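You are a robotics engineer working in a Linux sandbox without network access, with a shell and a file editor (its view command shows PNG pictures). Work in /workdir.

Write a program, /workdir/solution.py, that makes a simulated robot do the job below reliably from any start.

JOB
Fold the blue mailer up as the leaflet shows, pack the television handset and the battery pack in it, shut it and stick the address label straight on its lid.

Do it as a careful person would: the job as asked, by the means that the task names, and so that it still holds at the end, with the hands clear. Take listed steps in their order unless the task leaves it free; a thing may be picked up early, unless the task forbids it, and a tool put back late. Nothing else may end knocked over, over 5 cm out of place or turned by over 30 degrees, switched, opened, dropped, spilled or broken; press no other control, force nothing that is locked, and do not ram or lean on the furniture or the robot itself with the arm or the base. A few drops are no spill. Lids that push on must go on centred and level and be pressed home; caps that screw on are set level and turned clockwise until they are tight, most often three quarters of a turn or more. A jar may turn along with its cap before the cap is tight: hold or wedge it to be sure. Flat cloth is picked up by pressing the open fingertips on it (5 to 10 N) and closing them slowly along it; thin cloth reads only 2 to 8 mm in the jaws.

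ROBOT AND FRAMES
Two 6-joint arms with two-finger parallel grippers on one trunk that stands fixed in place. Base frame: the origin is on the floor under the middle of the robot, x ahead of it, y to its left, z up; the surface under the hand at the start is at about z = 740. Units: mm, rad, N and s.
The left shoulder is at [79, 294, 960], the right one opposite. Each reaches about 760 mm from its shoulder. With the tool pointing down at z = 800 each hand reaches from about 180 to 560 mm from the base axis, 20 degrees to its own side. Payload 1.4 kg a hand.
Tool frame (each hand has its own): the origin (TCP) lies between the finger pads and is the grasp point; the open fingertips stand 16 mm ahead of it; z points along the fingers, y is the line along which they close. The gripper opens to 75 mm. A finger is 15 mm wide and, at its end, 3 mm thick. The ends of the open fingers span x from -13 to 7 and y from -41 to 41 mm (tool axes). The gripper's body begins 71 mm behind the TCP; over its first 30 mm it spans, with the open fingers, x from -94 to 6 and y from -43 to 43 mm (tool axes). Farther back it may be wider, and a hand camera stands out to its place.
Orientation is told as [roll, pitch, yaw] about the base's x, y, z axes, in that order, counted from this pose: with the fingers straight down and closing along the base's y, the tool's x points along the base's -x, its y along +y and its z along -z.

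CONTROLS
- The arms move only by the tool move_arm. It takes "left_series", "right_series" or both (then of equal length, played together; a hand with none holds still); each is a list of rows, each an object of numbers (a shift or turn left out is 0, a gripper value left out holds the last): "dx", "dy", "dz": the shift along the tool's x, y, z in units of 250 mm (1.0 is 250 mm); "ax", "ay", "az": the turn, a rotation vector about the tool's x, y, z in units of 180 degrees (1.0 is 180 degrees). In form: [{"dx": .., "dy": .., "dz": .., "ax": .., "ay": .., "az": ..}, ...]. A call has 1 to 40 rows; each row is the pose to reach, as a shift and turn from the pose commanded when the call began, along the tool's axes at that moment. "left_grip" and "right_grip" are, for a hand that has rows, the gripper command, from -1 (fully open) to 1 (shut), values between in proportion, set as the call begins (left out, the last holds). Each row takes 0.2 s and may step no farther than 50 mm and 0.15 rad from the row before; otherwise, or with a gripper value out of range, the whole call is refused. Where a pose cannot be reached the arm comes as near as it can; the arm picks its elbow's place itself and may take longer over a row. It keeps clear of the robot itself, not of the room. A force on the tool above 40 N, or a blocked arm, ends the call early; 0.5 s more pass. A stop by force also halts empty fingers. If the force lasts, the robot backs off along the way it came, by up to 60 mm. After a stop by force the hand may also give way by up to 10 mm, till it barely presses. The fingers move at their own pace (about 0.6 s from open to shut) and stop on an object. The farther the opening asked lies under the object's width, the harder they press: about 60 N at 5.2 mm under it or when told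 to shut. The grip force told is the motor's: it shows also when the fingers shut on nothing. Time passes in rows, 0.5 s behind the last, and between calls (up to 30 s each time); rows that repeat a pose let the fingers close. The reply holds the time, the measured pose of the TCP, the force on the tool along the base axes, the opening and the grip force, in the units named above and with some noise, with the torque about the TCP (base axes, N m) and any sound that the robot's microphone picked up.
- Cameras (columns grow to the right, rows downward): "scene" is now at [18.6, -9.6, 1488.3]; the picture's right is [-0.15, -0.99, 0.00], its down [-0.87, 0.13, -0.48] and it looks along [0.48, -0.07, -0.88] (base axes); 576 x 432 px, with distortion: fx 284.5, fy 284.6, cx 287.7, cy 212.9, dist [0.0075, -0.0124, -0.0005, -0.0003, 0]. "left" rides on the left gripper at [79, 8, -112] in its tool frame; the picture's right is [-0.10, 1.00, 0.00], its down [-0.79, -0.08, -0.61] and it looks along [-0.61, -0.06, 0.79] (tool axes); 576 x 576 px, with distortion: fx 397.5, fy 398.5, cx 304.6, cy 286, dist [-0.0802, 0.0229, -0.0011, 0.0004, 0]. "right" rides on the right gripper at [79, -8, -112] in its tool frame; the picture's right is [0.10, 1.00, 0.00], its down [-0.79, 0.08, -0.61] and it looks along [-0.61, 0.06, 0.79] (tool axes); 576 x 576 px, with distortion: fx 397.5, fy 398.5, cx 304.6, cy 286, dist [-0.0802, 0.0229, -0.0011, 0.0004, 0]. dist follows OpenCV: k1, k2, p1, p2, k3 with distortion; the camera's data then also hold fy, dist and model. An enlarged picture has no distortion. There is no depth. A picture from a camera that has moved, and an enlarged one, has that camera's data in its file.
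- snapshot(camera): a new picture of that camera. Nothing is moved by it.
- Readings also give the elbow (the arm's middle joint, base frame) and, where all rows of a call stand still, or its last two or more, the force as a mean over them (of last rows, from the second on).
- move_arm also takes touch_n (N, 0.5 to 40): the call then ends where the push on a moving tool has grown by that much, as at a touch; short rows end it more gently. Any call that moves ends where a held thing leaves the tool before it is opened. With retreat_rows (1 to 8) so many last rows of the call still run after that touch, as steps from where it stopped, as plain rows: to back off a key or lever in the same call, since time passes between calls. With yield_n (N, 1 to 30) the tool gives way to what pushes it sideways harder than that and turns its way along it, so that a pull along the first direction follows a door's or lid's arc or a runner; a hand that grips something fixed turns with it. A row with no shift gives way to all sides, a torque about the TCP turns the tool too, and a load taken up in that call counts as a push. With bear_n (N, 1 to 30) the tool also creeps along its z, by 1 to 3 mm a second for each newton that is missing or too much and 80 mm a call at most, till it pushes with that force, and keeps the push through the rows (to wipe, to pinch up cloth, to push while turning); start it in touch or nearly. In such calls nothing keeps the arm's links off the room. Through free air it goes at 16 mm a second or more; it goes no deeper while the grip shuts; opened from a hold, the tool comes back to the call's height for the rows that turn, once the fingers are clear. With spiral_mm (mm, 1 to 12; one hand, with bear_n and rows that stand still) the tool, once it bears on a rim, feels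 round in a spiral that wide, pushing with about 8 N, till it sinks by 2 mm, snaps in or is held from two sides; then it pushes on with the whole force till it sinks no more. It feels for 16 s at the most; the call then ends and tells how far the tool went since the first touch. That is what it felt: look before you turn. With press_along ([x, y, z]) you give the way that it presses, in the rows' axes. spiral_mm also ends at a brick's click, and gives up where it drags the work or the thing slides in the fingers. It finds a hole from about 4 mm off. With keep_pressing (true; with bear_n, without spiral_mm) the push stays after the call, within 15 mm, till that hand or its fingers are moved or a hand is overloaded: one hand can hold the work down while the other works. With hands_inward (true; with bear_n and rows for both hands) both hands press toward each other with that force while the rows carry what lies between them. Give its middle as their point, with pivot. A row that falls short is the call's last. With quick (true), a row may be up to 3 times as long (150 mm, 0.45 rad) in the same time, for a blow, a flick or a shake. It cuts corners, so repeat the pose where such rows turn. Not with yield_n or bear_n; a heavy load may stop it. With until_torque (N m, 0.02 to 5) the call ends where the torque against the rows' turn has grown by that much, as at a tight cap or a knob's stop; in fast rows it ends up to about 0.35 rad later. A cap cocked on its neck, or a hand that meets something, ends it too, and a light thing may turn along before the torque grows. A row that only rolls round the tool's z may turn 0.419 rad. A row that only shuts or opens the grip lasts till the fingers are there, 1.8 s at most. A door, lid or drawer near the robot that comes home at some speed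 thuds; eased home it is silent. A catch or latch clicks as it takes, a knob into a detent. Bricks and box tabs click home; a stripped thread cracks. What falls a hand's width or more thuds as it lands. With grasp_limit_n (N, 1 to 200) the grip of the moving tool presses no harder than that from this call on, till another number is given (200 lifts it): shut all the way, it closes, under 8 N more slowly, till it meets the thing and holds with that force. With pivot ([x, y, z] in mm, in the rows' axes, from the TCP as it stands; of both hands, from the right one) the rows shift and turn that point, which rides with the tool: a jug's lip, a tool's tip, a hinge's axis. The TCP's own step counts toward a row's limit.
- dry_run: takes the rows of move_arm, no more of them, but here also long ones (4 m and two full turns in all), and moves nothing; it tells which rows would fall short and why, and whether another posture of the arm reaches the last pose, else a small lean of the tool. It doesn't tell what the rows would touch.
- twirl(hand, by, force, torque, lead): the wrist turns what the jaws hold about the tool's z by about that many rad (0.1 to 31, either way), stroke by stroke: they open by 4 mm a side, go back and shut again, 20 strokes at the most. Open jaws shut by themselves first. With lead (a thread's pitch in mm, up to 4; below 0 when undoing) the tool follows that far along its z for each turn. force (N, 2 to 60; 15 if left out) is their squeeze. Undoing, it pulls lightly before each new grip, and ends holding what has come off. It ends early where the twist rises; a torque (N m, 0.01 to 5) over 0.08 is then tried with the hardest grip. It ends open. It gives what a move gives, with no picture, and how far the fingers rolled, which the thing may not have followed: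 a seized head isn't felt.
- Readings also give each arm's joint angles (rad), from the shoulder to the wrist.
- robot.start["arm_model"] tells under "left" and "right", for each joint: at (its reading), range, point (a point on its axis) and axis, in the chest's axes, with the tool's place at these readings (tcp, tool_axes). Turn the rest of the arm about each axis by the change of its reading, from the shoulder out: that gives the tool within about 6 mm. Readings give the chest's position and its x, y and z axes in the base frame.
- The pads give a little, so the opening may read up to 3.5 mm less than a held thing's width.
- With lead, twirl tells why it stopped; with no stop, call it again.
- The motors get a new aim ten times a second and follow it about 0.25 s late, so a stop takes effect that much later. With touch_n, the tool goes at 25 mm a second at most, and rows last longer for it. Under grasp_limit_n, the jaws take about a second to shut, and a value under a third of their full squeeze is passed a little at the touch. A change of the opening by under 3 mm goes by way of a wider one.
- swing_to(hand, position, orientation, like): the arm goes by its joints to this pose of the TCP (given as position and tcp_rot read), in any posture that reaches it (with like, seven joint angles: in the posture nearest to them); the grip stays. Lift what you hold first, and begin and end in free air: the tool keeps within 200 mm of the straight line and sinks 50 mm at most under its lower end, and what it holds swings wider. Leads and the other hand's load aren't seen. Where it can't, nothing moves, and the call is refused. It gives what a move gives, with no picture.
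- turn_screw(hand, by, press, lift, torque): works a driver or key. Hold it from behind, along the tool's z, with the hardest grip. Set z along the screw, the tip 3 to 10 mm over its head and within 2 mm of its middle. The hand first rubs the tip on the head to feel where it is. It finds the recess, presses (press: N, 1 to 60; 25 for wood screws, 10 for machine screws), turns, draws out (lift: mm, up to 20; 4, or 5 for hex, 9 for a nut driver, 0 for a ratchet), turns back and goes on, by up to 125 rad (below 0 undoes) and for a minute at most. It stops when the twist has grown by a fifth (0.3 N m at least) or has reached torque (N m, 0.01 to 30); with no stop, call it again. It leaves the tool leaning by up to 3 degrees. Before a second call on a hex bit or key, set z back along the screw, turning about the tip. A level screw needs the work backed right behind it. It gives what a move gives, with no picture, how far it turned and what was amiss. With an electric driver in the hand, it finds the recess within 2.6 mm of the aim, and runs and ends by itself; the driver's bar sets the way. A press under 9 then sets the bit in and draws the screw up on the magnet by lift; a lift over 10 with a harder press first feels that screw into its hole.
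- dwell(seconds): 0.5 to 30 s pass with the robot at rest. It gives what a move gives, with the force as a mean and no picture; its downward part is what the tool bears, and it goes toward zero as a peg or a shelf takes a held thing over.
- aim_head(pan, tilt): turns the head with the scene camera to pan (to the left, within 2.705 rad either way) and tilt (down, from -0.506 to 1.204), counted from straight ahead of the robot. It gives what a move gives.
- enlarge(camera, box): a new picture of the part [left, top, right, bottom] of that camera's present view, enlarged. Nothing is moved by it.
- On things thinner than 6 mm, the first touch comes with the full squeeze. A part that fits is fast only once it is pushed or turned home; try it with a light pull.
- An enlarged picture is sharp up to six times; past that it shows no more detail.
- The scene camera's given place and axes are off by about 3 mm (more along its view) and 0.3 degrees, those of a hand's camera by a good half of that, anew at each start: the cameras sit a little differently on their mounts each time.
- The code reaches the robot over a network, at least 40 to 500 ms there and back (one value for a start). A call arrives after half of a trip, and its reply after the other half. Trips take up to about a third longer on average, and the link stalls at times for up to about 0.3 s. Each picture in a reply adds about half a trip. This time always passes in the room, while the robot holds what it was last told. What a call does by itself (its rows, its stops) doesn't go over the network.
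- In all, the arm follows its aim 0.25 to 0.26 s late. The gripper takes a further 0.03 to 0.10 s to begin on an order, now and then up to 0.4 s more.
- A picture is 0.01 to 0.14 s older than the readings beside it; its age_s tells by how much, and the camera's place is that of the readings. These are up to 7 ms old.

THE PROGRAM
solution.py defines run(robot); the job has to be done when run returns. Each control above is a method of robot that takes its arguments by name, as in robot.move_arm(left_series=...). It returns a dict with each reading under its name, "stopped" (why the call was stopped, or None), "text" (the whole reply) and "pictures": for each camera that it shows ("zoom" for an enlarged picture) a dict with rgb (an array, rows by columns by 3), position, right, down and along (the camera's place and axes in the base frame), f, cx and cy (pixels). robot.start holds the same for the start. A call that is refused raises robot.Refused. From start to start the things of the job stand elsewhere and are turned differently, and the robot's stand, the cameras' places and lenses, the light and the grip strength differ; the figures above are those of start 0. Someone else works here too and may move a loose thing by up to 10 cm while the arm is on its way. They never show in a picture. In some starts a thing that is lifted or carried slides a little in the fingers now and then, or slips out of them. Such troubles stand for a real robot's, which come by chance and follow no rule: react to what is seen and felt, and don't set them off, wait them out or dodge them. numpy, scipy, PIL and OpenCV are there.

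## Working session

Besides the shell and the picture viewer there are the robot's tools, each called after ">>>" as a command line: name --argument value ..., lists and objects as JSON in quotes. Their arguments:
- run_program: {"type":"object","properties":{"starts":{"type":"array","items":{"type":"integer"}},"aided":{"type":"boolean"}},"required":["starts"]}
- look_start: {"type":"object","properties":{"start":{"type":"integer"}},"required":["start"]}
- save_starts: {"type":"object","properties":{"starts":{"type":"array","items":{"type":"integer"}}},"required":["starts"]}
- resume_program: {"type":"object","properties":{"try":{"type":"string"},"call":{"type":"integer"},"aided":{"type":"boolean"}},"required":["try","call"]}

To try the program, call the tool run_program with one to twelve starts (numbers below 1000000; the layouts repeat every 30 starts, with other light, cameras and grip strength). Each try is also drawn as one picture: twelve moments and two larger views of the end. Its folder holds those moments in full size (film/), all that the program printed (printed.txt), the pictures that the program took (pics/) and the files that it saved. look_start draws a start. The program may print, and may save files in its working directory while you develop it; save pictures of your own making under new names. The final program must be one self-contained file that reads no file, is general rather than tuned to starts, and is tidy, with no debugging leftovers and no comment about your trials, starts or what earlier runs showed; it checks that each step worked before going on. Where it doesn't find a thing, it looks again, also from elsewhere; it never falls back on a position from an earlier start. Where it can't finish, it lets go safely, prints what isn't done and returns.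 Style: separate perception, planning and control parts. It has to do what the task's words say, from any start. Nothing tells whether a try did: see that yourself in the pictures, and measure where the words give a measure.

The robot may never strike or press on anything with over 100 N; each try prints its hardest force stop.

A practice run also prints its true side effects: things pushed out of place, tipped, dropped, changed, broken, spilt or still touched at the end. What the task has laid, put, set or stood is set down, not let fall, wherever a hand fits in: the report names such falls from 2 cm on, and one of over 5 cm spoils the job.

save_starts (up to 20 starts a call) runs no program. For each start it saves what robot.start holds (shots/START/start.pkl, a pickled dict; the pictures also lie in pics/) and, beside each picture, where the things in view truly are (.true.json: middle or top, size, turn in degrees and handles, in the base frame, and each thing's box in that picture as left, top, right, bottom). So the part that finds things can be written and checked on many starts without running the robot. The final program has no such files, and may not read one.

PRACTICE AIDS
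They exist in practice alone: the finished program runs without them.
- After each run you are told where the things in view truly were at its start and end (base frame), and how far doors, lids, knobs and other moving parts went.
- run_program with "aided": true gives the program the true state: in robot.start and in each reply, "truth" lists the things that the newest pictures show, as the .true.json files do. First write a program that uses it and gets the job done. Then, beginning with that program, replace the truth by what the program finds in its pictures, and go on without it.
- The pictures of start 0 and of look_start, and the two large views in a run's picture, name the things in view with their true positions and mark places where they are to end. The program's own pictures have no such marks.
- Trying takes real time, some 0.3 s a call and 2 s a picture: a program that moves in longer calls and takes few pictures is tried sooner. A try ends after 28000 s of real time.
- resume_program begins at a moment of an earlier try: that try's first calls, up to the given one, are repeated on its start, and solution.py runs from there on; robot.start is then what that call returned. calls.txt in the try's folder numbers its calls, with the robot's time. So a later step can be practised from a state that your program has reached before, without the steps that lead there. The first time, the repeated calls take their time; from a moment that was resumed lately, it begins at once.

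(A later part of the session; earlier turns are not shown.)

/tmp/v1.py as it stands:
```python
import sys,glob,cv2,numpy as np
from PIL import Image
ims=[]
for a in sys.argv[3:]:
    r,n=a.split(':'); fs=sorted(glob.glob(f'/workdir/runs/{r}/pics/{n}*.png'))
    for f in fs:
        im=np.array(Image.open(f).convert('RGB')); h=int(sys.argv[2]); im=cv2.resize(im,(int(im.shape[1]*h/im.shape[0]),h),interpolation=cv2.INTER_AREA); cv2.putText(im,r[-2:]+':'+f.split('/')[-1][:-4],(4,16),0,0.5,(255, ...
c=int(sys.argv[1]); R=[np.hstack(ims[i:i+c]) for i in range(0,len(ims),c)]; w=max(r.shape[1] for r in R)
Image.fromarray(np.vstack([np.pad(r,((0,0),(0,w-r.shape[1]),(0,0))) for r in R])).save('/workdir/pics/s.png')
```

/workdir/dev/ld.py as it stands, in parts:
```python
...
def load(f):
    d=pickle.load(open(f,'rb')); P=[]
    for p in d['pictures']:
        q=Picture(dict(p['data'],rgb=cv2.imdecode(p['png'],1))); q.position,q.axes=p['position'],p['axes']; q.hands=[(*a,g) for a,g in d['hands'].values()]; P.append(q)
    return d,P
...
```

```bash
cd /workdir; cat src/d_control.py; cat src/e_job.py
```

```text
# ======================================================================================
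# Control: the two hands
# ======================================================================================

STIFFNESS = vec(80, 80, 80, 10, 10, 10) * 1000      # of the joints, N mm / rad
FRICTION = vec(350, 1050, 950, 70, 70, 70)          # of the joints, N mm
MOST_BEND = vec(142, 0.43)                          # mm, rad: beyond it an arm counts as blocked
MOST_ROWS = 40
STEADY_ELBOW = 0.6                                  # rad: a straighter arm shakes in free air

TRUNK = vec(153, 851)                               # front and top of the trunk's plate
HULL = np.array([(87, 0, -122, 32), (0, 0, 0, 26), (0, 0, -40, 45), (-44, 0, -110, 50),
                 (-44, 0, -166, 50)] + [(x, y, -80, 29) for x in (-81, -5) for y in (-50, 50)])

Row = namedtuple("Row", "tcp axes goal drift way")


def apart(a, b):
    """Distance and angle (rad) between two poses."""
    return np.linalg.norm(a.tcp - b.tcp), np.linalg.norm(rotvec(a.axes.T @ b.axes))


def blend(a, b, share):
    """A row part of the way from one row to the next."""
    twist = rotvec(a.axes.T @ b.axes)
    return b._replace(tcp=a.tcp + (b.tcp - a.tcp) * share, axes=a.axes @ rotation(twist * share))


def trunk_gap(tcp, axes):
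    """The room between the trunk and balls that enclose the hand."""
    out = (tcp + HULL[:, :3] @ axes.T)[:, ::2] - TRUNK
    return (np.linalg.norm(out.clip(0), axis=1) + out.max(1).clip(None, 0) - HULL[:, 3]).min()


class Hand:
    """One arm: what it reads, how far off that reading is, and what it was last told."""

    def __init__(self, side, start):
        self.side, self.name = side, HAND_NAME[side]
        self.arm = Arm(start["arm_model"][self.name], vec(*start["chest position"]))
        self.offset = np.zeros(6)
        self.sag = np.zeros(6)
        self.lead = np.zeros(6)
        self.read(start)
        self.resync()
        self.astray = False

    def read(self, reply):
        self.read_tcp = vec(*reply[self.name + "_position"])
        self.read_axes = (Rotation.from_euler("xyz", reply[self.name + "_tcp_rot"]).as_matrix()
                          @ TOOL_DOWN)
        joints = vec(*reply[self.name + "_joint angles"])[Arm.MOVING]
        self.joints = self.arm.solve(self.read_tcp, self.read_axes, joints)[0]
        self.force = vec(*reply[self.name + "_wrist_force"])
        self.gap = reply[self.name + "_finger_gap"]

    def pose(self):
        return self.arm.pose(self.joints + self.offset)

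    def point(self, at=TIP):
        tcp, axes = self.pose()
        return tcp + axes @ at

    @property
    def way(self):
        return self.told.way

    def push(self):
        """The force that the fingers exert, judged by how far the joints are deflected."""
        command = self.arm.solve(self.told.tcp, self.told.axes, self.joints)[0]
        torque = STIFFNESS * (command - self.joints - self.sag) - FRICTION * self.told.drift
        levers = self.arm.jacobian(self.joints + self.offset, self.way.at)[:3].T
        return np.linalg.lstsq(levers / FRICTION[:, None], torque / FRICTION, rcond=None)[0]

    def slack(self, way):
        """How many degrees the joints are from their limits at a way; below zero out of reach."""
        joints, start = self.arm.home, Way(*self.arm.pose(self.arm.home), at=np.zeros(3))
        for share in (0.3, 0.6, 1):
            stage = start.toward(way, share)
            joints, error = self.arm.solve(stage.tcp, stage.axes, joints)
        joints = joints - self.offset
        room = np.degrees(min(*(joints - self.arm.low), *(self.arm.high - joints), joints[Arm.ELBOW] - STEADY_ELBOW))
        return min(room - error, trunk_gap(way.tcp, way.axes))

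    def resync(self):
        """After a stop the arm's aim is roughly where it stands."""
        way = Way(self.point(), self.pose()[1])
        self.told, self.astray = Row(self.read_tcp, self.read_axes, self.joints, np.zeros(6), way), True

    def fall_short(self, rows, short):
        """A call ended between two rows: the arm's aim is known only roughly."""
        share = np.clip(1 - short / max(apart(*rows)[0], 0.1), 0, 1)
        self.told, self.astray = blend(*rows, share), True

    def recalibrate(self, offset):
        self.offset = offset
        tcp, axes = self.arm.pose(self.told.goal + offset)
        self.told = self.told._replace(way=Way(tcp + axes @ TIP, axes))

    def learn_sag(self):
        self.sag = np.clip(self.sag + 0.6 * (self.told.goal - self.joints), -0.03, 0.03)

    def learn_lead(self):
        """Aim beyond the present way by what the joints lag, for as long as the push lasts."""
        self.lead = np.clip(self.lead + self.told.goal - self.joints, -0.2, 0.2)

    def plan(self, ways, leeway):
        """Commands that make the soft joints follow the ways, within some mm, and push as they say."""
        goal, drift, rows = self.told.goal, self.told.drift, []
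        low, high = self.arm.low + 0.02, self.arm.high - 0.02
        for way in ways:
            true, error = self.arm.solve(way.tcp, way.axes, goal + self.offset)
            if error > leeway:
                raise Setback(f"the {self.name} hand does not reach {way.point.round()}")
            drift = np.clip(drift + (true - self.offset - goal) / 0.004, -1, 1)
            goal = true - self.offset
            jacobian = self.arm.jacobian(true, way.at)
            bend = jacobian[:3].T @ way.force / STIFFNESS
            strain = np.linalg.norm((jacobian @ bend).reshape(2, 3), axis=1) / MOST_BEND
            self.lead = self.lead * way.force.any()
            command = goal + self.sag + self.lead + bend / max(*strain, 1) + FRICTION * drift / STIFFNESS
            rows.append(Row(*self.arm.pose(np.clip(command, low, high)), goal, drift, way))
        return rows

    def series(self, rows):
        tcp, axes = self.told.tcp, self.told.axes
        steps = [np.r_[axes.T @ (row.tcp - tcp) / 250, rotvec(axes.T @ row.axes) / np.pi]
                 for row in rows]
        return [dict(zip(("dx", "dy", "dz", "ax", "ay", "az"), step.tolist())) for step in steps]


class Body:
    """Moves both hands along ways given in the base frame."""

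    def __init__(self, robot):
        self.robot = robot
        self.hands = {side: Hand(side, robot.start) for side in SIDES}
        self.clicks = 0

    def call(self, name, **arguments):
        try:
            reply = getattr(self.robot, name)(**arguments)
        except self.robot.Refused as refusal:
            raise Setback(f"the robot refused: {refusal}") from refusal
        if "left_position" in reply:
            for hand in self.hands.values():
                hand.read(reply)
        self.clicks += "".join(re.findall(r"heard:.*", reply["text"])).count("click")
        trace(self, name, reply)  # DEV
        return reply

    def wait(self, seconds):
        self.call("dwell", seconds=seconds)

    def go(self, ways, gaps=None, step=30.0, free=False, **options):
        """Play the ways of one or both hands together; `free` says that they end in free air."""
        gaps = gaps or {}
        ways = {**{side: [self.hands[side].way] for side in gaps}, **ways}
        rows = self._rows(self._interpolated(ways, step), 70 if free else 6)
        check_rows(self, rows)  # DEV
        grips = {HAND_NAME[side] + "_grip": 1 - 2 * gap / OPEN for side, gap in gaps.items()}
        most = MOST_ROWS
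        most = DEV.pop("chunk", most)  # DEV
        for first in range(0, len(next(iter(rows.values()))), most):
            part = {side: rows[side][first:first + most] for side in rows}
            series = {HAND_NAME[s] + "_series": self.hands[s].series(part[s]) for s in part}
            before = {side: self.hands[side].told for side in part}
            for side in part:
                self.hands[side].told = part[side][-1]
            reply = self.call("move_arm", **series, **grips, **options)
            if reply["stopped"]:
                for hand in self.hands.values():
                    hand.resync()
                raise (Slip if "left the tool" in reply["stopped"] else Setback)(reply["stopped"])
            short = re.search(r"out of reach.*?\(row (\d+):.*?short by ([\d.]+) mm", reply["text"])
            if short:
                index = int(short[1]) - 1
                for side in part:
                    self.hands[side].fall_short(([before[side]] + part[side])[index:index + 2],
                                                float(short[2]))
                if first + index < len(rows[side]) - 3:
                    raise Setback("a hand could not follow its way")
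        if free:
            for side in rows:
                self.settle(self.hands[side])

    def insist(self, ways, gaps=None, **options):
        """Go on to the ends of the ways even if card that lay between the fingers gives way."""
        for _ in range(4):
            try:
                return self.go(ways, gaps, **options)
            except Slip:
                ways = {side: track[-1:] for side, track in ways.items()}

    def settle(self, hand):
        """In free air: restore the arm's aim if it was lost, else learn how it sags."""
        if hand.astray:
            angles = Rotation.from_matrix(hand.told.axes @ TOOL_DOWN).as_euler("xyz")
            with suppress(Setback):
                self.call("swing_to", hand=hand.name, position=hand.told.tcp.tolist(),
                          orientation=angles.tolist(), like=np.insert(hand.joints, 2, 0).tolist())
                hand.astray = False
        else:
            hand.learn_sag()

    def _interpolated(self, ways, step):
        legs = max(map(len, ways.values()))
        tracks = {side: [self.hands[side].way] + track + track[-1:] * (legs - len(track))
                  for side, track in ways.items()}
        fine = {side: [] for side in ways}
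        for leg in range(legs):
            pairs = {side: track[leg:leg + 2] for side, track in tracks.items()}
            count = 1
            for a, b in pairs.values():
                shift, angle = apart(a, b)
                count = max(count, b.rows if b is not a else 1, shift / step, angle / 0.12,
                            np.linalg.norm(a.force - b.force) / 5)
            count = int(np.ceil(count))
            for side, (a, b) in pairs.items():
                fine[side] += [a.toward(b, (i + 1) / count) for i in range(count)]
        return fine

    def _rows(self, ways, leeway):
        plans = {side: self.hands[side].plan(track, leeway) for side, track in ways.items()}
        rows = {side: [self.hands[side].told] for side in plans}
        for targets in zip(*plans.values()):
            strides = [apart(rows[side][-1], row) for side, row in zip(plans, targets)]
            count = int(np.ceil(max(max(shift / 48, angle / 0.145, 1) for shift, angle in strides)))
            for side, row in zip(plans, targets):
                last = rows[side][-1]
                rows[side] += [blend(last, row, (i + 1) / count) for i in range(count)]
        return {side: track[1:] + track[-1:] for side, track in rows.items()}


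class Eyes:
    """Takes pictures, with the cameras' poses corrected."""

    def __init__(self, body):
        self.body = body
        pictures = body.robot.start["pictures"]
        self.calibration = Calibration(body.hands, pictures)
        self.overview = Picture(pictures["scene"])

    def scene(self, points=None):
        """The head's view, enlarged to the given points."""
        if points is None:
            data = self.body.call("snapshot", camera="scene")["pictures"]["scene"]
            self.overview = Picture(data)
        else:
            pixels, size = self.overview.project(points), self.overview.size
            low = np.clip(pixels.min(0) - 10, 0, size - 40)
            high = np.clip(pixels.max(0) + 10, low + 40, size)
            box = np.r_[low, high].round().astype(int).tolist()
            data = self.body.call("enlarge", camera="scene", box=box)["pictures"]["zoom"]
        return self._picture(Calibration.SCENE, data)

    def hand(self, side):
        name = HAND_NAME[side]
        return self._picture(side, self.body.call("snapshot", camera=name)["pictures"][name])

    def _picture(self, camera, data):
        picture = self.calibration.picture(camera, data)
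        picture.hands = [(*hand.pose(), hand.gap) for hand in self.body.hands.values()]
        return picture


# ======================================================================================
# The job
# ======================================================================================

MOST_ATTEMPTS = 5
Step = namedtuple("Step", "name act expected", defaults=[{}])


class Job:
    def __init__(self, robot):
        self.body = Body(robot)
        self.hands = self.body.hands
        self.go = self.body.go
        self.eyes = Eyes(self.body)
        self.mailer = None
        self.holder = None          # the hand that grips the tray's wall
        self.carried = None         # the thing in the left hand, and its grasp
        self.things = {}            # where the loose things were last seen
        self.packed = set()
        self.pinched = None         # the grasp of the label, while it is in the right hand
        self.label = None           # where the label is on the lid
        self.rubbed = False
        self.attempts = Counter()
        self.locked = set()         # the side walls whose tabs have clicked

    # ---- moves that all steps share ----

    @staticmethod
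    def parking(side):
        return Way(vec(250, -330 * side, 985), TOOL_DOWN)

    def park(self, sides=SIDES, gaps=None):
        self.go({side: [self.parking(side)] for side in sides}, gaps, step=45, free=True)

    def withdraw(self):
        """Take the free hands to where their cameras see the whole mailer; tell which they are."""
        sides = [side for side in SIDES if side != self.holder]
        self.go({side: [watching(self.mailer.place, side)] for side in sides}, dict.fromkeys(sides, 0),
                step=45, free=True)
        return sides

    def overhead(self, side, way, height=110.0):
        """A way above another one, drawn in toward the shoulder to stay within reach."""
        rise = max(TABLE + height - way.point[2], 0)
        inward = unit((self.parking(side).point - way.point) * (1, 1, 0))
        return way.moved(UP * rise + inward * max(rise - 60, 0) * 0.6)

    def reach(self, ways, gaps=None):
        """Bring hands from above to ways that lie in free air."""
        tracks = {side: [self.overhead(side, way), self.overhead(side, way, 75), way]
                  for side, way in ways.items()}
        self.go(tracks, gaps, step=45, free=True)

    def bear(self, ways, force=None):
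        """Set the fingers down softly from just above their ways and press."""
        self.go({side: [way.moved(UP * 3, rows=2), way.moved(force=-UP * 2, rows=4),
                        way.moved(force=-UP * 4, rows=2), way.moved(force=-UP * force) if force else way]
                 for side, way in ways.items()})

    def lift_off(self, sides, height=50.0):
        """Take the load off the fingers where they stand, and raise them."""
        tracks = {}
        for side in sides:
            way = self.hands[side].way
            way = replace(way, point=self.hands[side].point(way.at))
            tracks[side] = [way.moved(force=UP * way.force[2] / 2), way.moved(UP * 4, rows=2),
                            way.moved(UP * height)]
        self.go(tracks)

    def crease(self, side):
        """Push harder if a fold has not gone all the way; hold it, easing off as the crease gives."""
        hand = self.hands[side]
        way = hand.way
        for _ in range(2):
            if (way.point - hand.point(way.at)) @ unit(way.force) > 4:
                hand.learn_lead()
                self.go({side: [way.moved(force=way.force, rows=4)]})
        self.go({side: [way.moved(force=0.9 * way.force, rows=30)]})
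        self.body.wait(6)

    def pry(self, side, name, edge, axes, holder, top):
        """Raise a flat panel by friction on its edge, and keep the finger behind it."""
        inward = self.mailer.place.axes @ np.cross(PANELS[name].axis, UP)
        ways = [replace(prying(self.mailer, name, edge, slope, axes), rows=2)
                for slope in (0, 0, *between(0, top, 6))]
        outside = ways[0].moved(-9 * inward - UP)
        holder = holder.moved(force=-16 * UP)
        self.reach({side: outside.moved(UP * 14), -side: holder.moved(UP * 14)},
                   dict.fromkeys(SIDES, 0))
        self.bear({-side: holder})
        for _ in range(4):
            self.bear({side: outside}, 4)
            self.go({side: [ways[0].moved(force=ways[0].force - 4 * UP, rows=9)],
                     -side: [resisting(holder, ways[0])]})
            DEV["chunk"] = DEV.get("pry chunk", 40)  # DEV
            self.go({side: ways, -side: [resisting(holder, way) for way in ways]})
            too_light_to_feel = name[0] == "wing"
            if too_light_to_feel or self.hands[side].push() @ inward > 1.0:
                return
            self.go({side: [ways[-1].moved(-20 * inward), outside.moved(20 * UP)], -side: [holder]})
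        raise Setback("an edge of the card keeps slipping off the finger")

    # ---- finding the blank and calibrating the hands ----

    def find_blank(self):
        """Find the flat blank with the hands out of the way."""
        self.park(gaps=dict.fromkeys(SIDES, 0))
        coarse = match_blank(self.eyes.scene())
        if coarse is None:
            raise Setback("the flat blank is not in view")
        picture = self.eyes.scene(coarse.world(RIM_POINTS))
        place = fit_blank(picture, coarse)
        if place is None:
            raise Setback("the blank's outline does not fit")
        self.mailer = Mailer(place, dict.fromkeys(PANELS, 0.0))
        DEV["place"] = place  # DEV

    def calibrate(self, stations):
        pictures, place = [], self.mailer.place
        for ways in stations:
            self.go({side: [way] for side, way in ways.items()}, step=45, free=True)
            pictures += [(side, self.eyes.hand(side)) for side in ways]
        self.park()
        pictures.append((Calibration.SCENE, self.eyes.scene(place.world(RIM_POINTS))))
        after = fit_blank(pictures[-1][1], place)
        if after is None or after.distance(place) > 3 or abs(after.yaw - place.yaw) > 1:
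            raise Setback("the blank was moved during the calibration")
        calibration = self.eyes.calibration
        counts = calibration.learn(after, pictures)
        self.mailer.place = Place(*calibration.places[-1])
        if min(counts[side] for side in SIDES) < 2:
            raise Setback("a hand's camera did not see enough of the blank")

    # ---- finding the mailer as it is folded ----

    def look(self, expected):
        """Find the mailer's place and angles with the head and the free hands; give the head's picture."""
        guesses = [self.mailer.angles, {**self.mailer.angles, **expected}]
        known = held_by(self.locked)
        if self.holder:
            known["wing", self.holder] = self.mailer.angles["wing", self.holder]
        for reach in (0, 60, 90):
            sides, before = self.withdraw(), self.mailer.place
            corners = np.vstack([Shape(before, angles).corners for angles in guesses])
            margins = (40 + 1.5 * reach) * np.array([(1, 1, 1), (1, -1, 1), (-1, 1, 0), (-1, -1, 0)])
            pictures = [self.eyes.scene(np.vstack(corners + margins[:, None]))] + list(map(self.eyes.hand, sides))
            place, angles, agreement = MailerFit(pictures, before, guesses, known).solve(reach)
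            DEV.get("seen", lambda *_: 0)(self, pictures, expected, place, angles, agreement)  # DEV
            if agreement > 0.6:
                self.mailer = Mailer(place, angles)
            if agreement > 0.88 and place.distance(before) < 30:
                break
        if agreement <= 0.6:
            raise Setback("the mailer is not in view")
        DEV.get("mend", lambda *_: 0)(self)  # DEV
        return pictures[0]

    # ---- finding the loose things ----

    def locate(self, thing):
        """Look for a thing with the head, then with the hand on its side out of the way and as the eye."""
        side = RIGHT if thing is LABEL else LEFT
        region = np.array([(x, -y * side, TABLE) for x in (200, 680) for y in (60, 600)])
        self.park([side])
        place = find_thing(self.eyes.scene(region), thing)
        for x, y in ((330, 150), (300, 400), (430, 260), (230, 280)):
            if place is None:
                station = viewing(vec(x, -y * side, TABLE + 190), vec(x + 130, -(y + 40) * side, TABLE))
                self.go({side: [station]}, {side: OPEN}, step=45, free=True)
                place = find_thing(self.eyes.scene(region), thing) or find_thing(self.eyes.hand(side), thing)
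        if place is None:
            raise Setback(f"the {thing.name} is not in view")
        self.things[thing] = place
        return place
```

```bash
cd /workdir; python3 /tmp/v1.py 3 420 088_start60:404 088_start60:407 088_start60:409 088_start60:374 088_start60:376 088_start60:399; cat src/b_things.py
```

```text
# ======================================================================================
# Perception: the loose things
# ======================================================================================

Thing = namedtuple("Thing", "name length width bottom top")
HANDSET = Thing("television handset", 136, 42, 0, 17)
BATTERY = Thing("battery pack", 60, 45, 0, 16)
LABEL = Thing("address label", 85, 62, 75, 75)
FEEDER = Thing("label feeder", 122, 122, 0, 75)


def corners(thing, margin=0.0):
    """A thing's corners in its own frame, whose x runs along its length."""
    x, y = thing.length / 2 + margin, thing.width / 2 + margin
    return np.array([(a * x, b * y, z) for z in (thing.top, thing.bottom)
                     for a, b in ((1, 1), (-1, 1), (-1, -1), (1, -1))], float)


def feeder_of(label):
    """The feeder's place from that of the label, whose x points to its free end."""
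    return Place(*label.world(-40 * U)[:2], label.yaw)


def ramp(values, zero, one):
    return np.clip((values - zero) / (one - zero), 0, 1)


def outline_layer(picture, thing):
    """For each pixel, from 0 to 1, how far it may belong to the thing."""
    if thing is LABEL:
        return (ramp(picture.light - 2.5 * picture.green, 1.3, 1.55)
                * ramp(np.abs(picture.blue), 0.55, 0.35))
    if thing is BATTERY:
        return ramp(picture.green, 0.12, 0.3) * ramp(picture.blue, -0.45, -0.7)
    grey = np.maximum(ramp(picture.green, -0.04, -0.1), ramp(picture.light, 0.4, 0.28))
    return grey * ramp(np.abs(picture.blue - 0.05), 0.36, 0.24) * ramp(picture.light, 1.2, 1.0)


def looks_like(picture, thing, place):
    """Whether the print and the surroundings at a place are those of the thing."""
    def share(mask, margin=-3.0, shift=0.0):
        face = place.world(corners(thing, margin)[:4] + shift * U)
        total, area = cover(mask.astype(np.float32), picture.project(face))
        return total / max(area, 1)

    if thing is BATTERY:
        return share((picture.green > 0.3) & (picture.blue < -0.6)) > 0.5
    if thing is HANDSET:
        red = (picture.green < -0.3) & (picture.blue < -0.3)
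        keys = picture.light > 1.2 * cv2.blur(picture.light, (15, 15))
        return 0.002 < share(red) < 0.1 and share(keys) > 0.03
    dark = (picture.light < 0.8) & (picture.blue < 0.5)
    return 0.02 < share(picture.light < 1.15) < 0.5 and share(dark, 20) - share(dark) / 3 > 0.3


def cover(layer, polygon):
    """The sum of a layer over a convex polygon, and the polygon's area."""
    low = np.clip(np.floor(polygon.min(0)).astype(int) - 1, 0, None)
    patch = layer[low[1]:max(int(polygon[:, 1].max()) + 3, 0),
                  low[0]:max(int(polygon[:, 0].max()) + 3, 0)]
    if patch.size == 0:
        return np.zeros(2)
    fine = np.zeros(np.array(patch.shape) * 4, np.uint8)
    hull = cv2.convexHull(np.round(((polygon - low) * 4 + 1.5) * 16).astype(np.int32))
    cv2.fillConvexPoly(fine, hull, 255, shift=4)
    mask = cv2.resize(fine, patch.shape[::-1], interpolation=cv2.INTER_AREA) / 255
    return vec((mask * patch).sum(), mask.sum())


def climb(score, start, steps, rounds=5):
    """Maximise a score by trying steps along each unknown, halving them round by round."""
    best, value = np.array(start, float), score(start)
    for size in 0.5 ** np.arange(rounds):
        for _ in range(8):
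            before = value
            for move in np.vstack([steps, -steps]) * size:
                trial = score(best + move)
                if trial > value:
                    best, value = best + move, trial
            if value == before:
                break
    return best, value


def find_thing(picture, thing, near=None):
    """Where a thing lies (its yaw is that of its length, up to a half turn), or None."""
    layer = _solid_layer(picture, thing, near)
    for guess in _candidates(picture, thing, layer, near):
        place = Place(*climb(partial(_fit, picture, thing, layer), guess, np.diag([4.0, 4.0, 4.0]))[0])
        outline = picture.project(place.world(corners(thing)))
        total, area = cover(layer, outline)
        wide_total, wide_area = cover(layer, picture.project(place.world(corners(thing, 10))))
        shown = area / cv2.contourArea(cv2.convexHull(outline.astype(np.float32)))
        whole = shown > (0.4 if near else 0.95) and total > (0.72 if near else 0.8) * area
        alone = wide_total - total < (0.6 if near else 0.4) * (wide_area - area)
        if DEV.get("v"): print("   cand", thing.name, guess, whole, round(total / max(area, 1), 2), round((wide_total - total) / max(wide_area - area, 1), 2), looks_like(picture, thing, place))  # DEV
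        if whole and alone and looks_like(picture, thing, place):
            return replace(place, yaw=180 + wrap(place.yaw, 180))
    return None


def label_rise(picture, label):
    """The label's place, and how much higher than expected it lies, judged by its size in the picture."""
    sight = label.world(LABEL.top * UP) - picture.position
    steps = np.diag([2.0, 2.0, 2.0, 4.0])
    steps[3, :2] = 4 * sight[:2] / sight[2]
    score = partial(_fit, picture, LABEL, _solid_layer(picture, LABEL, label))
    *place, rise = climb(score, vec(label.x, label.y, label.yaw, 0), steps)[0]
    return (Place(*place), rise) if abs(rise) < 9 else (label, 0.0)


def _solid_layer(picture, thing, near):
    """A thing's outline layer with the print filled in."""
    layer = outline_layer(picture, thing)
    scale = picture.focal[0] / np.linalg.norm(picture.position - (near or WORK_PLACE).origin)
    labels, _ = ndimage.label(layer < 0.5)
    holes = (np.bincount(labels.ravel()) < (45 * scale) ** 2)[labels] & (labels > 0)
    layer = np.maximum(layer, cv2.dilate(holes.astype(np.float32), np.ones((3, 3))))
    return np.where(picture.hand_mask(), np.minimum(layer, 0.5), layer) if near and thing is HANDSET else layer


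def _fit(picture, thing, layer, pose):
    """How well a thing fills its layer at an x, y and yaw, and at a rise if one is given."""
    place, rise = Place(*pose[:3]), UP * sum(pose[3:])
    inner, outer = (cover(layer, picture.project(place.world(corners(thing, margin) + rise))) for margin in (0, 7))
    return (1.5 * inner - 0.5 * outer) @ (1, -0.5)


def _candidates(picture, thing, layer, near):
    """The few places where a patch of about the thing's shape stands out best."""
    cell, radius = 4.0, 24
    view = TopView(picture, thing.top, cell)
    layer = np.nan_to_num(picture.sample(layer, picture.project(view.points)), nan=0.6)
    layer = np.pad(layer, radius, constant_values=0.6)
    grid = np.stack(np.mgrid[-radius:radius + 1, -radius:radius + 1], -1) * cell
    yaws, scores = np.arange(0, 180, 10.0), []
    for yaw in yaws:
        beyond = (np.abs(grid @ turn(UP, yaw)[:2, :2]) - corners(thing)[0, :2]).max(-1)
        inner, ring = beyond < 0, (beyond > 8) & (beyond < 24)
        template = (inner / inner.sum() - ring / ring.sum()).astype(np.float32)
        scores.append(cv2.matchTemplate(layer, template, cv2.TM_CCORR))
    best, turns = np.max(scores, 0), yaws[np.argmax(scores, 0)]
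    if near:
        best[np.linalg.norm(view.points - near.origin, axis=-1) > 170] = 0
    best[view.points[..., 0] > (620 if thing is LABEL else 780)] = 0
    for _ in range(6):
        index = np.unravel_index(best.argmax(), best.shape)
        if best[index] < 0.45:
            return
        yield vec(*view.points[index][:2], turns[index])
        best[np.linalg.norm(view.points - view.points[index], axis=-1) < 50] = 0


def hindrances(picture):
    """A grid, with its origin and cell, of how near things are that the sliding blank might meet."""
    view = TopView(picture, 0, 2.5)
    foreign = ~(view.table | view.card) & (view.points[..., 0] > 275)
    foreign |= view.points[..., 0] < 150
    rows, columns = foreign.shape
    solid = np.uint8(foreign.reshape(rows // 4, 4, columns // 4, 4).mean((1, 3)) > 0.7)
    room = ndimage.distance_transform_edt(~ndimage.binary_opening(solid, np.ones((2, 2))))
    return 2 * ramp(room, 4.5, 0) ** 2, view.low, 10.0
```

View /workdir/pics/s.png

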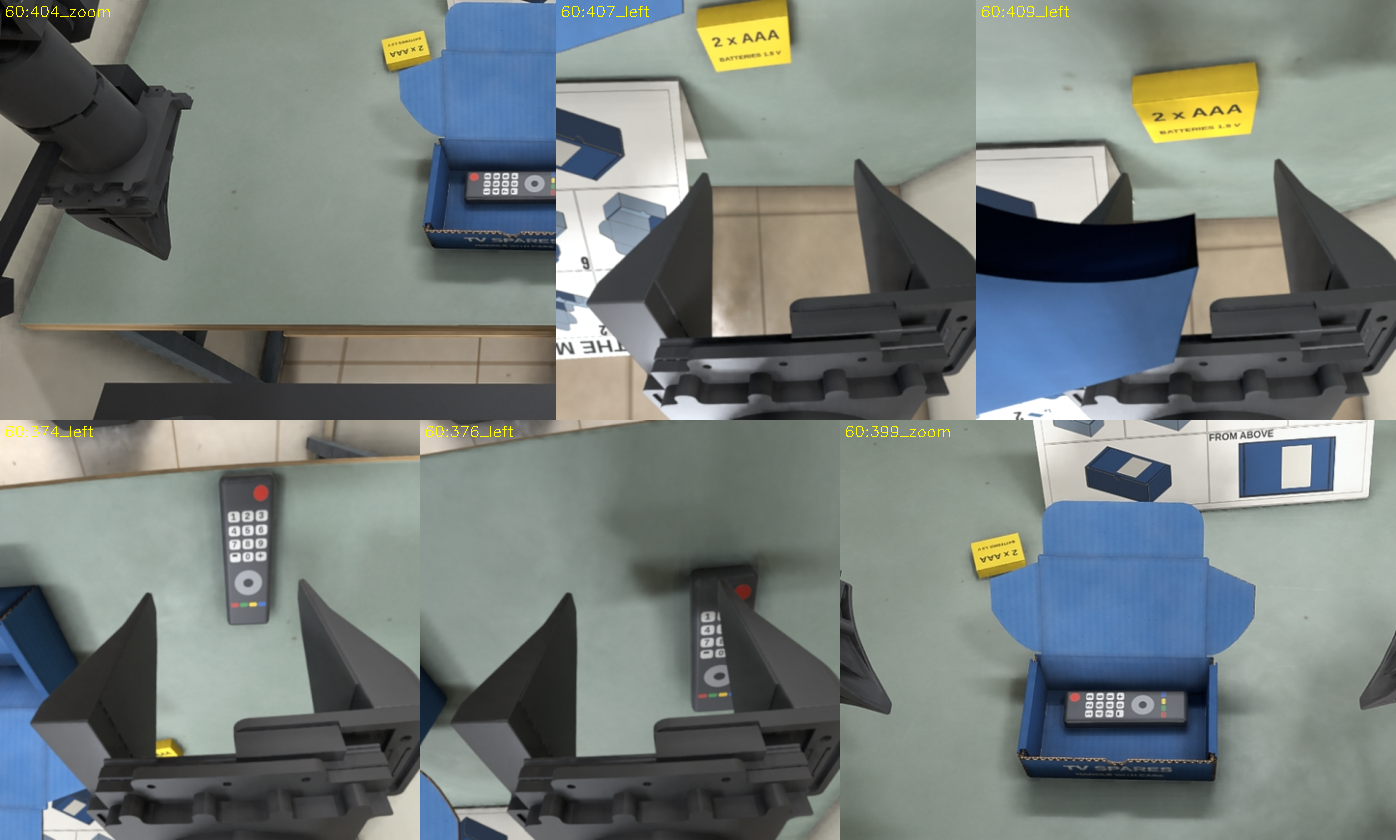

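```bash
cd /workdir; cat dev/ld.py | head -70; grep -n "thing_" -B12 -A12 dev/aided.py | head -80; ls shots | tr '\n' ' '; grep -n "class Shape" -A45 src/b_tray.py
```

```text
exec(open('/workdir/dev/h.py').read())
import pickle,glob
def load(f):
    d=pickle.load(open(f,'rb')); P=[]
    for p in d['pictures']:
        q=Picture(dict(p['data'],rgb=cv2.imdecode(p['png'],1))); q.position,q.axes=p['position'],p['axes']; q.hands=[(*a,g) for a,g in d['hands'].values()]; P.append(q)
    return d,P
def truth_of(d):
    T=d['truth']; t=T['blue mailer']; b=d['bias'] or (0,0,0)
    A={k:T.get('blue mailer '+n,{'now':0.0})['now'] for k,n in TRUTHNAME.items()}
    fresh={k for k,n in TRUTHNAME.items() if T.get('blue mailer '+n,{}).get('n',-1)>d['n0']}
    if d.get('frames'):
        T_,E_=Place(*d['frames'][:3]),Place(*d['frames'][3:]); return Place(*E_.world(T_.local(vec(*t['centre'])))[:2],t['yaw']+E_.yaw-T_.yaw),A,fresh
    return Place(t['centre'][0]+b[0],t['centre'][1]+b[1],t['yaw']+b[2]),A,fresh
def overlay(p,place,A,col=(255,255,0),im=None):
    im=np.clip(p.rgb,0,255).astype(np.uint8).copy() if im is None else im; F=panel_frames(A)
    for k,q in PANELS.items():
        px=p.project(place.world(q.outline@F[k][0].T+F[k][1])); cv2.polylines(im,[np.round(px*16).astype(np.int32)],True,col,1,cv2.LINE_AA,4)
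    return im
def sheet(rows,h=400,out='/workdir/pics/s.png'):
    R=[np.hstack([cv2.resize(i,(int(i.shape[1]*h/i.shape[0]),h),interpolation=cv2.INTER_AREA) for i in r]) for r in rows]; w=max(r.shape[1] for r in R)
    Image.fromarray(np.vstack([np.pad(r,((0,0),(0,w-r.shape[1]),(0,0))) for r in R])).save(out)
0 1 10 11 12 13 14 15 16 17 18 19 2 3 4 5 6 7 8 9 43:class Shape:
44-    """The mailer at a place and with its creases at some angles, in the base frame."""
45-
46-    def __init__(self, place, angles):
47-        frames = panel_frames(angles)
48-        self.axes = place.axes @ np.array([frames[name][0] for name in NAMES])
49-        self.shifts = place.world([frames[name][1] for name in NAMES])
50-        self.corners = (self.axes[CORNER_OWNERS] @ CORNERS[..., None])[..., 0] + self.shifts[CORNER_OWNERS]
51-        self.ends = PIECE_ENDS @ self.axes[PIECE_OWNERS].transpose(0, 2, 1) + self.shifts[PIECE_OWNERS, None]
52-
53-    def hidden(self, eye):
54-        """Which pieces of the edges are behind panels, as seen from a point."""
55-        eyes = (eye - self.shifts)[:, None] @ self.axes
56-        rays = (self.ends.mean(1) - eye) @ self.axes
57-        share = (CARD / 2 - eyes[..., 2]) / (rays[..., 2] + 1e-9)
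58-        u, v = (np.clip(eyes[..., i] + share * rays[..., i] + 300.5, 0, 599).astype(int) for i in range(2))
59-        before = (share > 0) & ((1 - share) * np.abs(rays[..., 2]) > 1.0)
60-        return (before & (PANEL_MAP[u, v] == np.arange(len(NAMES))[:, None])).any(0)
61-
62-
63-class Evidence:
64-    """What one picture says of where card is, and of where edges are."""
65-
66-    def __init__(self, picture):
67-        self.picture = picture
68-        self.scale = picture.focal[0] / np.linalg.norm(picture.position - vec(400, 0, TABLE + 40))
69-        card = ramp(picture.blue, 0.25, 0.55)
70-        dark = ramp(picture.light, 0.75, 0.5) * ramp(picture.green, -0.03, -0.08)
71-        unknown = cv2.morphologyEx(np.maximum(dark, picture.hand_mask()) * (1 - card),
72-                                   cv2.MORPH_OPEN, np.ones((5, 5)))
73-        unknown = cv2.dilate(unknown, np.ones((5, 5)))
74-        self.card = cv2.resize((2 * card - 1) * (1 - unknown), None, fx=0.5, fy=0.5, interpolation=cv2.INTER_AREA)
75-        self.table = (self.card < -0.5) & (cv2.resize(np.abs(picture.green), self.card.shape[::-1]) < 0.06)
76-        self.edges = np.vstack([(layer - EDGE_FLOOR) * (1 - unknown) for layer in self._edge_layers()])
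77-
78-    def _edge_layers(self):
79-        """For each direction, from 0 to 1, how strong an edge runs along it."""
80-        colours = np.log(self.picture.rgb + 10)
81-        dx, dy = (cv2.Sobel(colours, -1, *order, scale=1 / 8) for order in ((1, 0), (0, 1)))
82-        xx, xy, yy = (cv2.GaussianBlur((a * b).mean(2), (0, 0), 1.2) for a, b in ((dx, dx), (dx, dy), (dy, dy)))
83-        for angle in np.arange(DIRECTIONS) * 360 / DIRECTIONS:
84-            across = np.sqrt(np.maximum(np.float32(cos(angle)) * (yy - xx) - np.float32(2 * sin(angle)) * xy, 0))
85-            keen = (across ** 2 / (np.hypot(yy - xx, 2 * xy) + 1e-9)) ** 2
86-            strength = keen * across / (across + 0.025)
87-            yield cv2.GaussianBlur(strength, (0, 0), 1.0)
88-
```

```bash
cd /workdir; cat dev/aided.py; cat > /tmp/b1.py <<'E'
import json,glob
for s in range(20):
    out={}
    for f in glob.glob(f'/workdir/shots/{s}/pics/*.true.json'):
        d=json.load(open(f)); 
        for t in (d if isinstance(d,list) else d.get('things',d)):
            if isinstance(t,dict) and t.get('name') in('battery pack','television handset','address label','blue mailer'): out[t['name']]=t
    print(s,{k[:3]:(v.get('middle') or v.get('centre') or v.get('top'),v.get('turn',v.get('yaw'))) for k,v in sorted(out.items())})
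E
python3 /tmp/b1.py
```

```text
from copy import deepcopy
def biased(j,name='blue mailer'):
    t=true_place(name); b=getattr(j,'frames',None)
    if not b: return t
    T,E=Place(*b[:3]),Place(*b[3:]); return Place(*E.world(T.local(t.origin))[:2],t.yaw+E.yaw-T.yaw)
def save_look(j,pictures,kind,**more):
    P=[dict(png=cv2.imencode('.png',p.raw['rgb'])[1],data={k:v for k,v in p.raw.items() if k!='rgb'},position=p.position,axes=p.axes) for p in pictures]
    pickle.dump(dict(pictures=P,truth=deepcopy(DEV['truth']),n=DEV['n'],bias=None,frames=getattr(j,'frames',None),hands={s:(h.pose(),h.gap) for s,h in j.hands.items()},**more),open(f"{kind}_{DEV['n']:04d}.pkl",'wb'))
_init=Picture.__init__
def _pinit(self,data): _init(self,data); self.raw=data
Picture.__init__=_pinit
_look=Job.look
def aided_look(self, expected={}):
    if type(self.body.robot).__name__ == 'Sim':
        self.body.call('snapshot', camera='scene'); self.mailer = Mailer(true_place(), true_angles()); DEV['place'] = self.mailer.place; return
    DEV['n0']=DEV['n']; return _look(self,expected)
Job.look = aided_look
def fresh_truth(): return {k:a for k,a in true_angles().items() if DEV['truth'].get('blue mailer '+TRUTHNAME[k],{}).get('n',-1)>DEV['n0']}
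def seen(j,pictures,expected,place,angles,agreement):
    m=j.mailer; save_look(j,pictures,'look',prior=(dict(vars(m.place)),dict(m.angles)),expected=expected,holder=j.holder,n0=DEV['n0'],got=(dict(vars(place)),angles))
    o=f"## ({place.x:.0f},{place.y:.0f},{place.yaw:.0f}) {agreement:.2f}"; T={}
    if 'blue mailer' in DEV['truth']:
        t=biased(j); e=vec(place.x-t.x,place.y-t.y,wrap(place.yaw-t.yaw)); T=fresh_truth(); tilt=DEV['truth']['blue mailer'].get('tilt')
        if np.abs(e*(1,1,1.5)).max()>2.5: o+=f' err{e}'
        if tilt: o+=f' tilt{tilt}'
    A=true_angles(); P=dict(zip(CREASES,pack_angles(A)))
    for k,a in zip(CREASES,pack_angles(angles)):
        off=k in T and abs(a-P[k])>6
        if off or abs(a-dict(zip(CREASES,pack_angles(m.angles)))[k])>3 or k in expected: o+=f' {SHORT[k]}={a:.0f}'+(f'!{P[k]:.0f}' if off else '')+(f"(t{A['top',k[1]]:.0f})" if k[0]=='inner' and k in T and a>20 else '')
    log(o)
def mend(j):
    m=j.mailer; DEV['place']=m.place
    if 'blue mailer' not in DEV['truth']: return
    t=biased(j); T=fresh_truth(); A=true_angles()
    if t.distance(m.place)>12 or abs(wrap(t.yaw-m.place.yaw))>6: log('!!! wrong place')
    for k,a,b in zip(CREASES,pack_angles(m.angles),pack_angles(A)):
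        if k in T and abs(a-b)>20:
            log('!!! wrong',SHORT[k])
DEV['seen']=seen; DEV['mend']=mend
_find=find_thing
def find_thing(picture,thing,near=None):
    got=_find(picture,thing,near); j=DEV['job']; t=biased(j,thing.name) if thing.name in DEV['truth'] else None
    if t and thing is LABEL: t.yaw-=90
    save_look(j,[picture],'thing',thing=thing.name,near=near and vars(near))
    log('   found',thing.name,'near' if near else '',got and (vec(got.x,got.y,got.yaw),t and vec(got.x-t.x,got.y-t.y,wrap(got.yaw-t.yaw,180))))
    return got
def set_bias(j):
    if 'blue mailer' not in DEV['truth']: return
    t=true_place(); p=j.mailer.place; j.frames=(t.x,t.y,t.yaw,p.x,p.y,t.yaw+wrap(p.yaw-t.yaw)); log('bias',vec(*j.frames[3:])-j.frames[:3])
def things(j):
    for n in('television handset','battery pack','address label'):
        t=DEV['truth'].get(n)
        if t and DEV['n']-t['n']<8 and true_place().distance(true_place(n))<130: log('   ',n,true_place().local(vec(*t['centre'])).round(),round(wrap(t['yaw']-true_place().yaw)),t.get('tilt'))
0 {'add': ([371.0, -361.0, 815.0], -59.0), 'bat': ([649.0, 237.0, 748.0], 107.0), 'blu': ([384.0, -11.0, 741.0], -67.0), 'tel': ([396.0, 305.0, 749.0], 27.0)}
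1 {'add': ([335.0, -378.0, 815.0], -108.0), 'bat': ([430.0, 250.0, 748.0], -5.0), 'blu': ([341.0, -84.0, 741.0], -100.0), 'tel': ([296.0, 227.0, 749.0], 150.0)}
2 {'add': ([475.0, -355.0, 815.0], -59.0), 'bat': ([581.0, 280.0, 748.0], 14.0), 'blu': ([455.0, -18.0, 741.0], -78.0), 'tel': ([390.0, 417.0, 749.0], -121.0)}
3 {'add': ([296.0, -366.0, 815.0], -75.0), 'bat': ([427.0, 212.0, 748.0], -49.0), 'blu': ([293.0, -43.0, 741.0], -99.0), 'tel': ([328.0, 278.0, 749.0], 74.0)}
4 {'add': ([372.0, -452.0, 815.0], -86.0), 'bat': ([431.0, 110.0, 748.0], 4.0), 'blu': ([416.0, -128.0, 742.0], 134.0), 'tel': ([252.0, 123.0, 749.0], -55.0)}
5 {'add': ([402.0, -470.0, 815.0], -95.0), 'bat': ([434.0, 173.0, 748.0], 87.0), 'blu': ([468.0, -110.0, 741.0], -124.0), 'tel': ([547.0, 149.0, 749.0], 46.0)}
6 {'add': ([429.0, -281.0, 815.0], -106.0), 'bat': ([528.0, 411.0, 748.0], -6.0), 'blu': ([367.0, 11.0, 741.0], -106.0), 'tel': ([347.0, 368.0, 749.0], 106.0)}
7 {'add': ([358.0, -464.0, 815.0], -115.0), 'bat': ([279.0, 124.0, 748.0], 176.0), 'blu': ([387.0, -64.0, 741.0], -100.0), 'tel': ([358.0, 300.0, 749.0], 136.0)}
8 {'add': ([361.0, -296.0, 815.0], -107.0), 'bat': ([576.0, 234.0, 748.0], -147.0), 'blu': ([360.0, 8.0, 741.0], -119.0), 'tel': ([320.0, 468.0, 749.0], 167.0)}
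9 {'add': ([348.0, -474.0, 815.0], -86.0), 'bat': ([513.0, 99.0, 748.0], 63.0), 'blu': ([277.0, -177.0, 741.0], -111.0), 'tel': ([372.0, 304.0, 749.0], -107.0)}
10 {'add': ([412.0, -429.0, 815.0], -83.0), 'bat': ([402.0, 254.0, 748.0], 79.0), 'blu': ([383.0, -67.0, 741.0], -113.0), 'tel': ([292.0, 161.0, 749.0], 113.0)}
11 {'add': ([383.0, -522.0, 815.0], -57.0), 'bat': ([457.0, 99.0, 748.0], -8.0), 'blu': ([263.0, -158.0, 741.0], -75.0), 'tel': ([308.0, 177.0, 749.0], -165.0)}
12 {'add': ([346.0, -385.0, 815.0], -78.0), 'bat': ([561.0, 272.0, 748.0], 100.0), 'blu': ([344.0, 1.0, 741.0], -120.0), 'tel': ([392.0, 389.0, 749.0], -19.0)}
13 {'add': ([413.0, -287.0, 815.0], -89.0), 'bat': ([373.0, 268.0, 748.0], 160.0), 'blu': ([435.0, 5.0, 741.0], -38.0), 'tel': ([407.0, 414.0, 749.0], 82.0)}
14 {'add': ([327.0, -414.0, 815.0], -104.0), 'bat': ([458.0, 133.0, 748.0], -131.0), 'blu': ([372.0, -99.0, 741.0], -68.0), 'tel': ([350.0, 249.0, 749.0], -118.0)}
15 {'add': ([425.0, -375.0, 815.0], -100.0), 'bat': ([337.0, 358.0, 748.0], -22.0), 'blu': ([424.0, -19.0, 741.0], -68.0), 'tel': ([454.0, 353.0, 749.0], 38.0)}
16 {'add': ([357.0, -322.0, 815.0], -121.0), 'bat': ([279.0, 207.0, 748.0], -132.0), 'blu': ([440.0, -68.0, 741.0], -9.0), 'tel': ([487.0, 359.0, 749.0], -2.0)}
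17 {'add': ([388.0, -365.0, 815.0], -69.0), 'bat': ([385.0, 361.0, 748.0], -93.0), 'blu': ([448.0, -77.0, 741.0], 113.0), 'tel': ([393.0, 498.0, 749.0], 137.0)}
18 {'add': ([480.0, -360.0, 815.0], -54.0), 'bat': ([645.0, 282.0, 748.0], 160.0), 'blu': ([432.0, -78.0, 741.0], 38.0), 'tel': ([426.0, 359.0, 749.0], -77.0)}
19 {'add': ([426.0, -299.0, 815.0], -80.0), 'bat': ([577.0, 236.0, 748.0], 178.0), 'blu': ([344.0, -33.0, 741.0], -100.0), 'tel': ([586.0, 404.0, 749.0], -23.0)}
```

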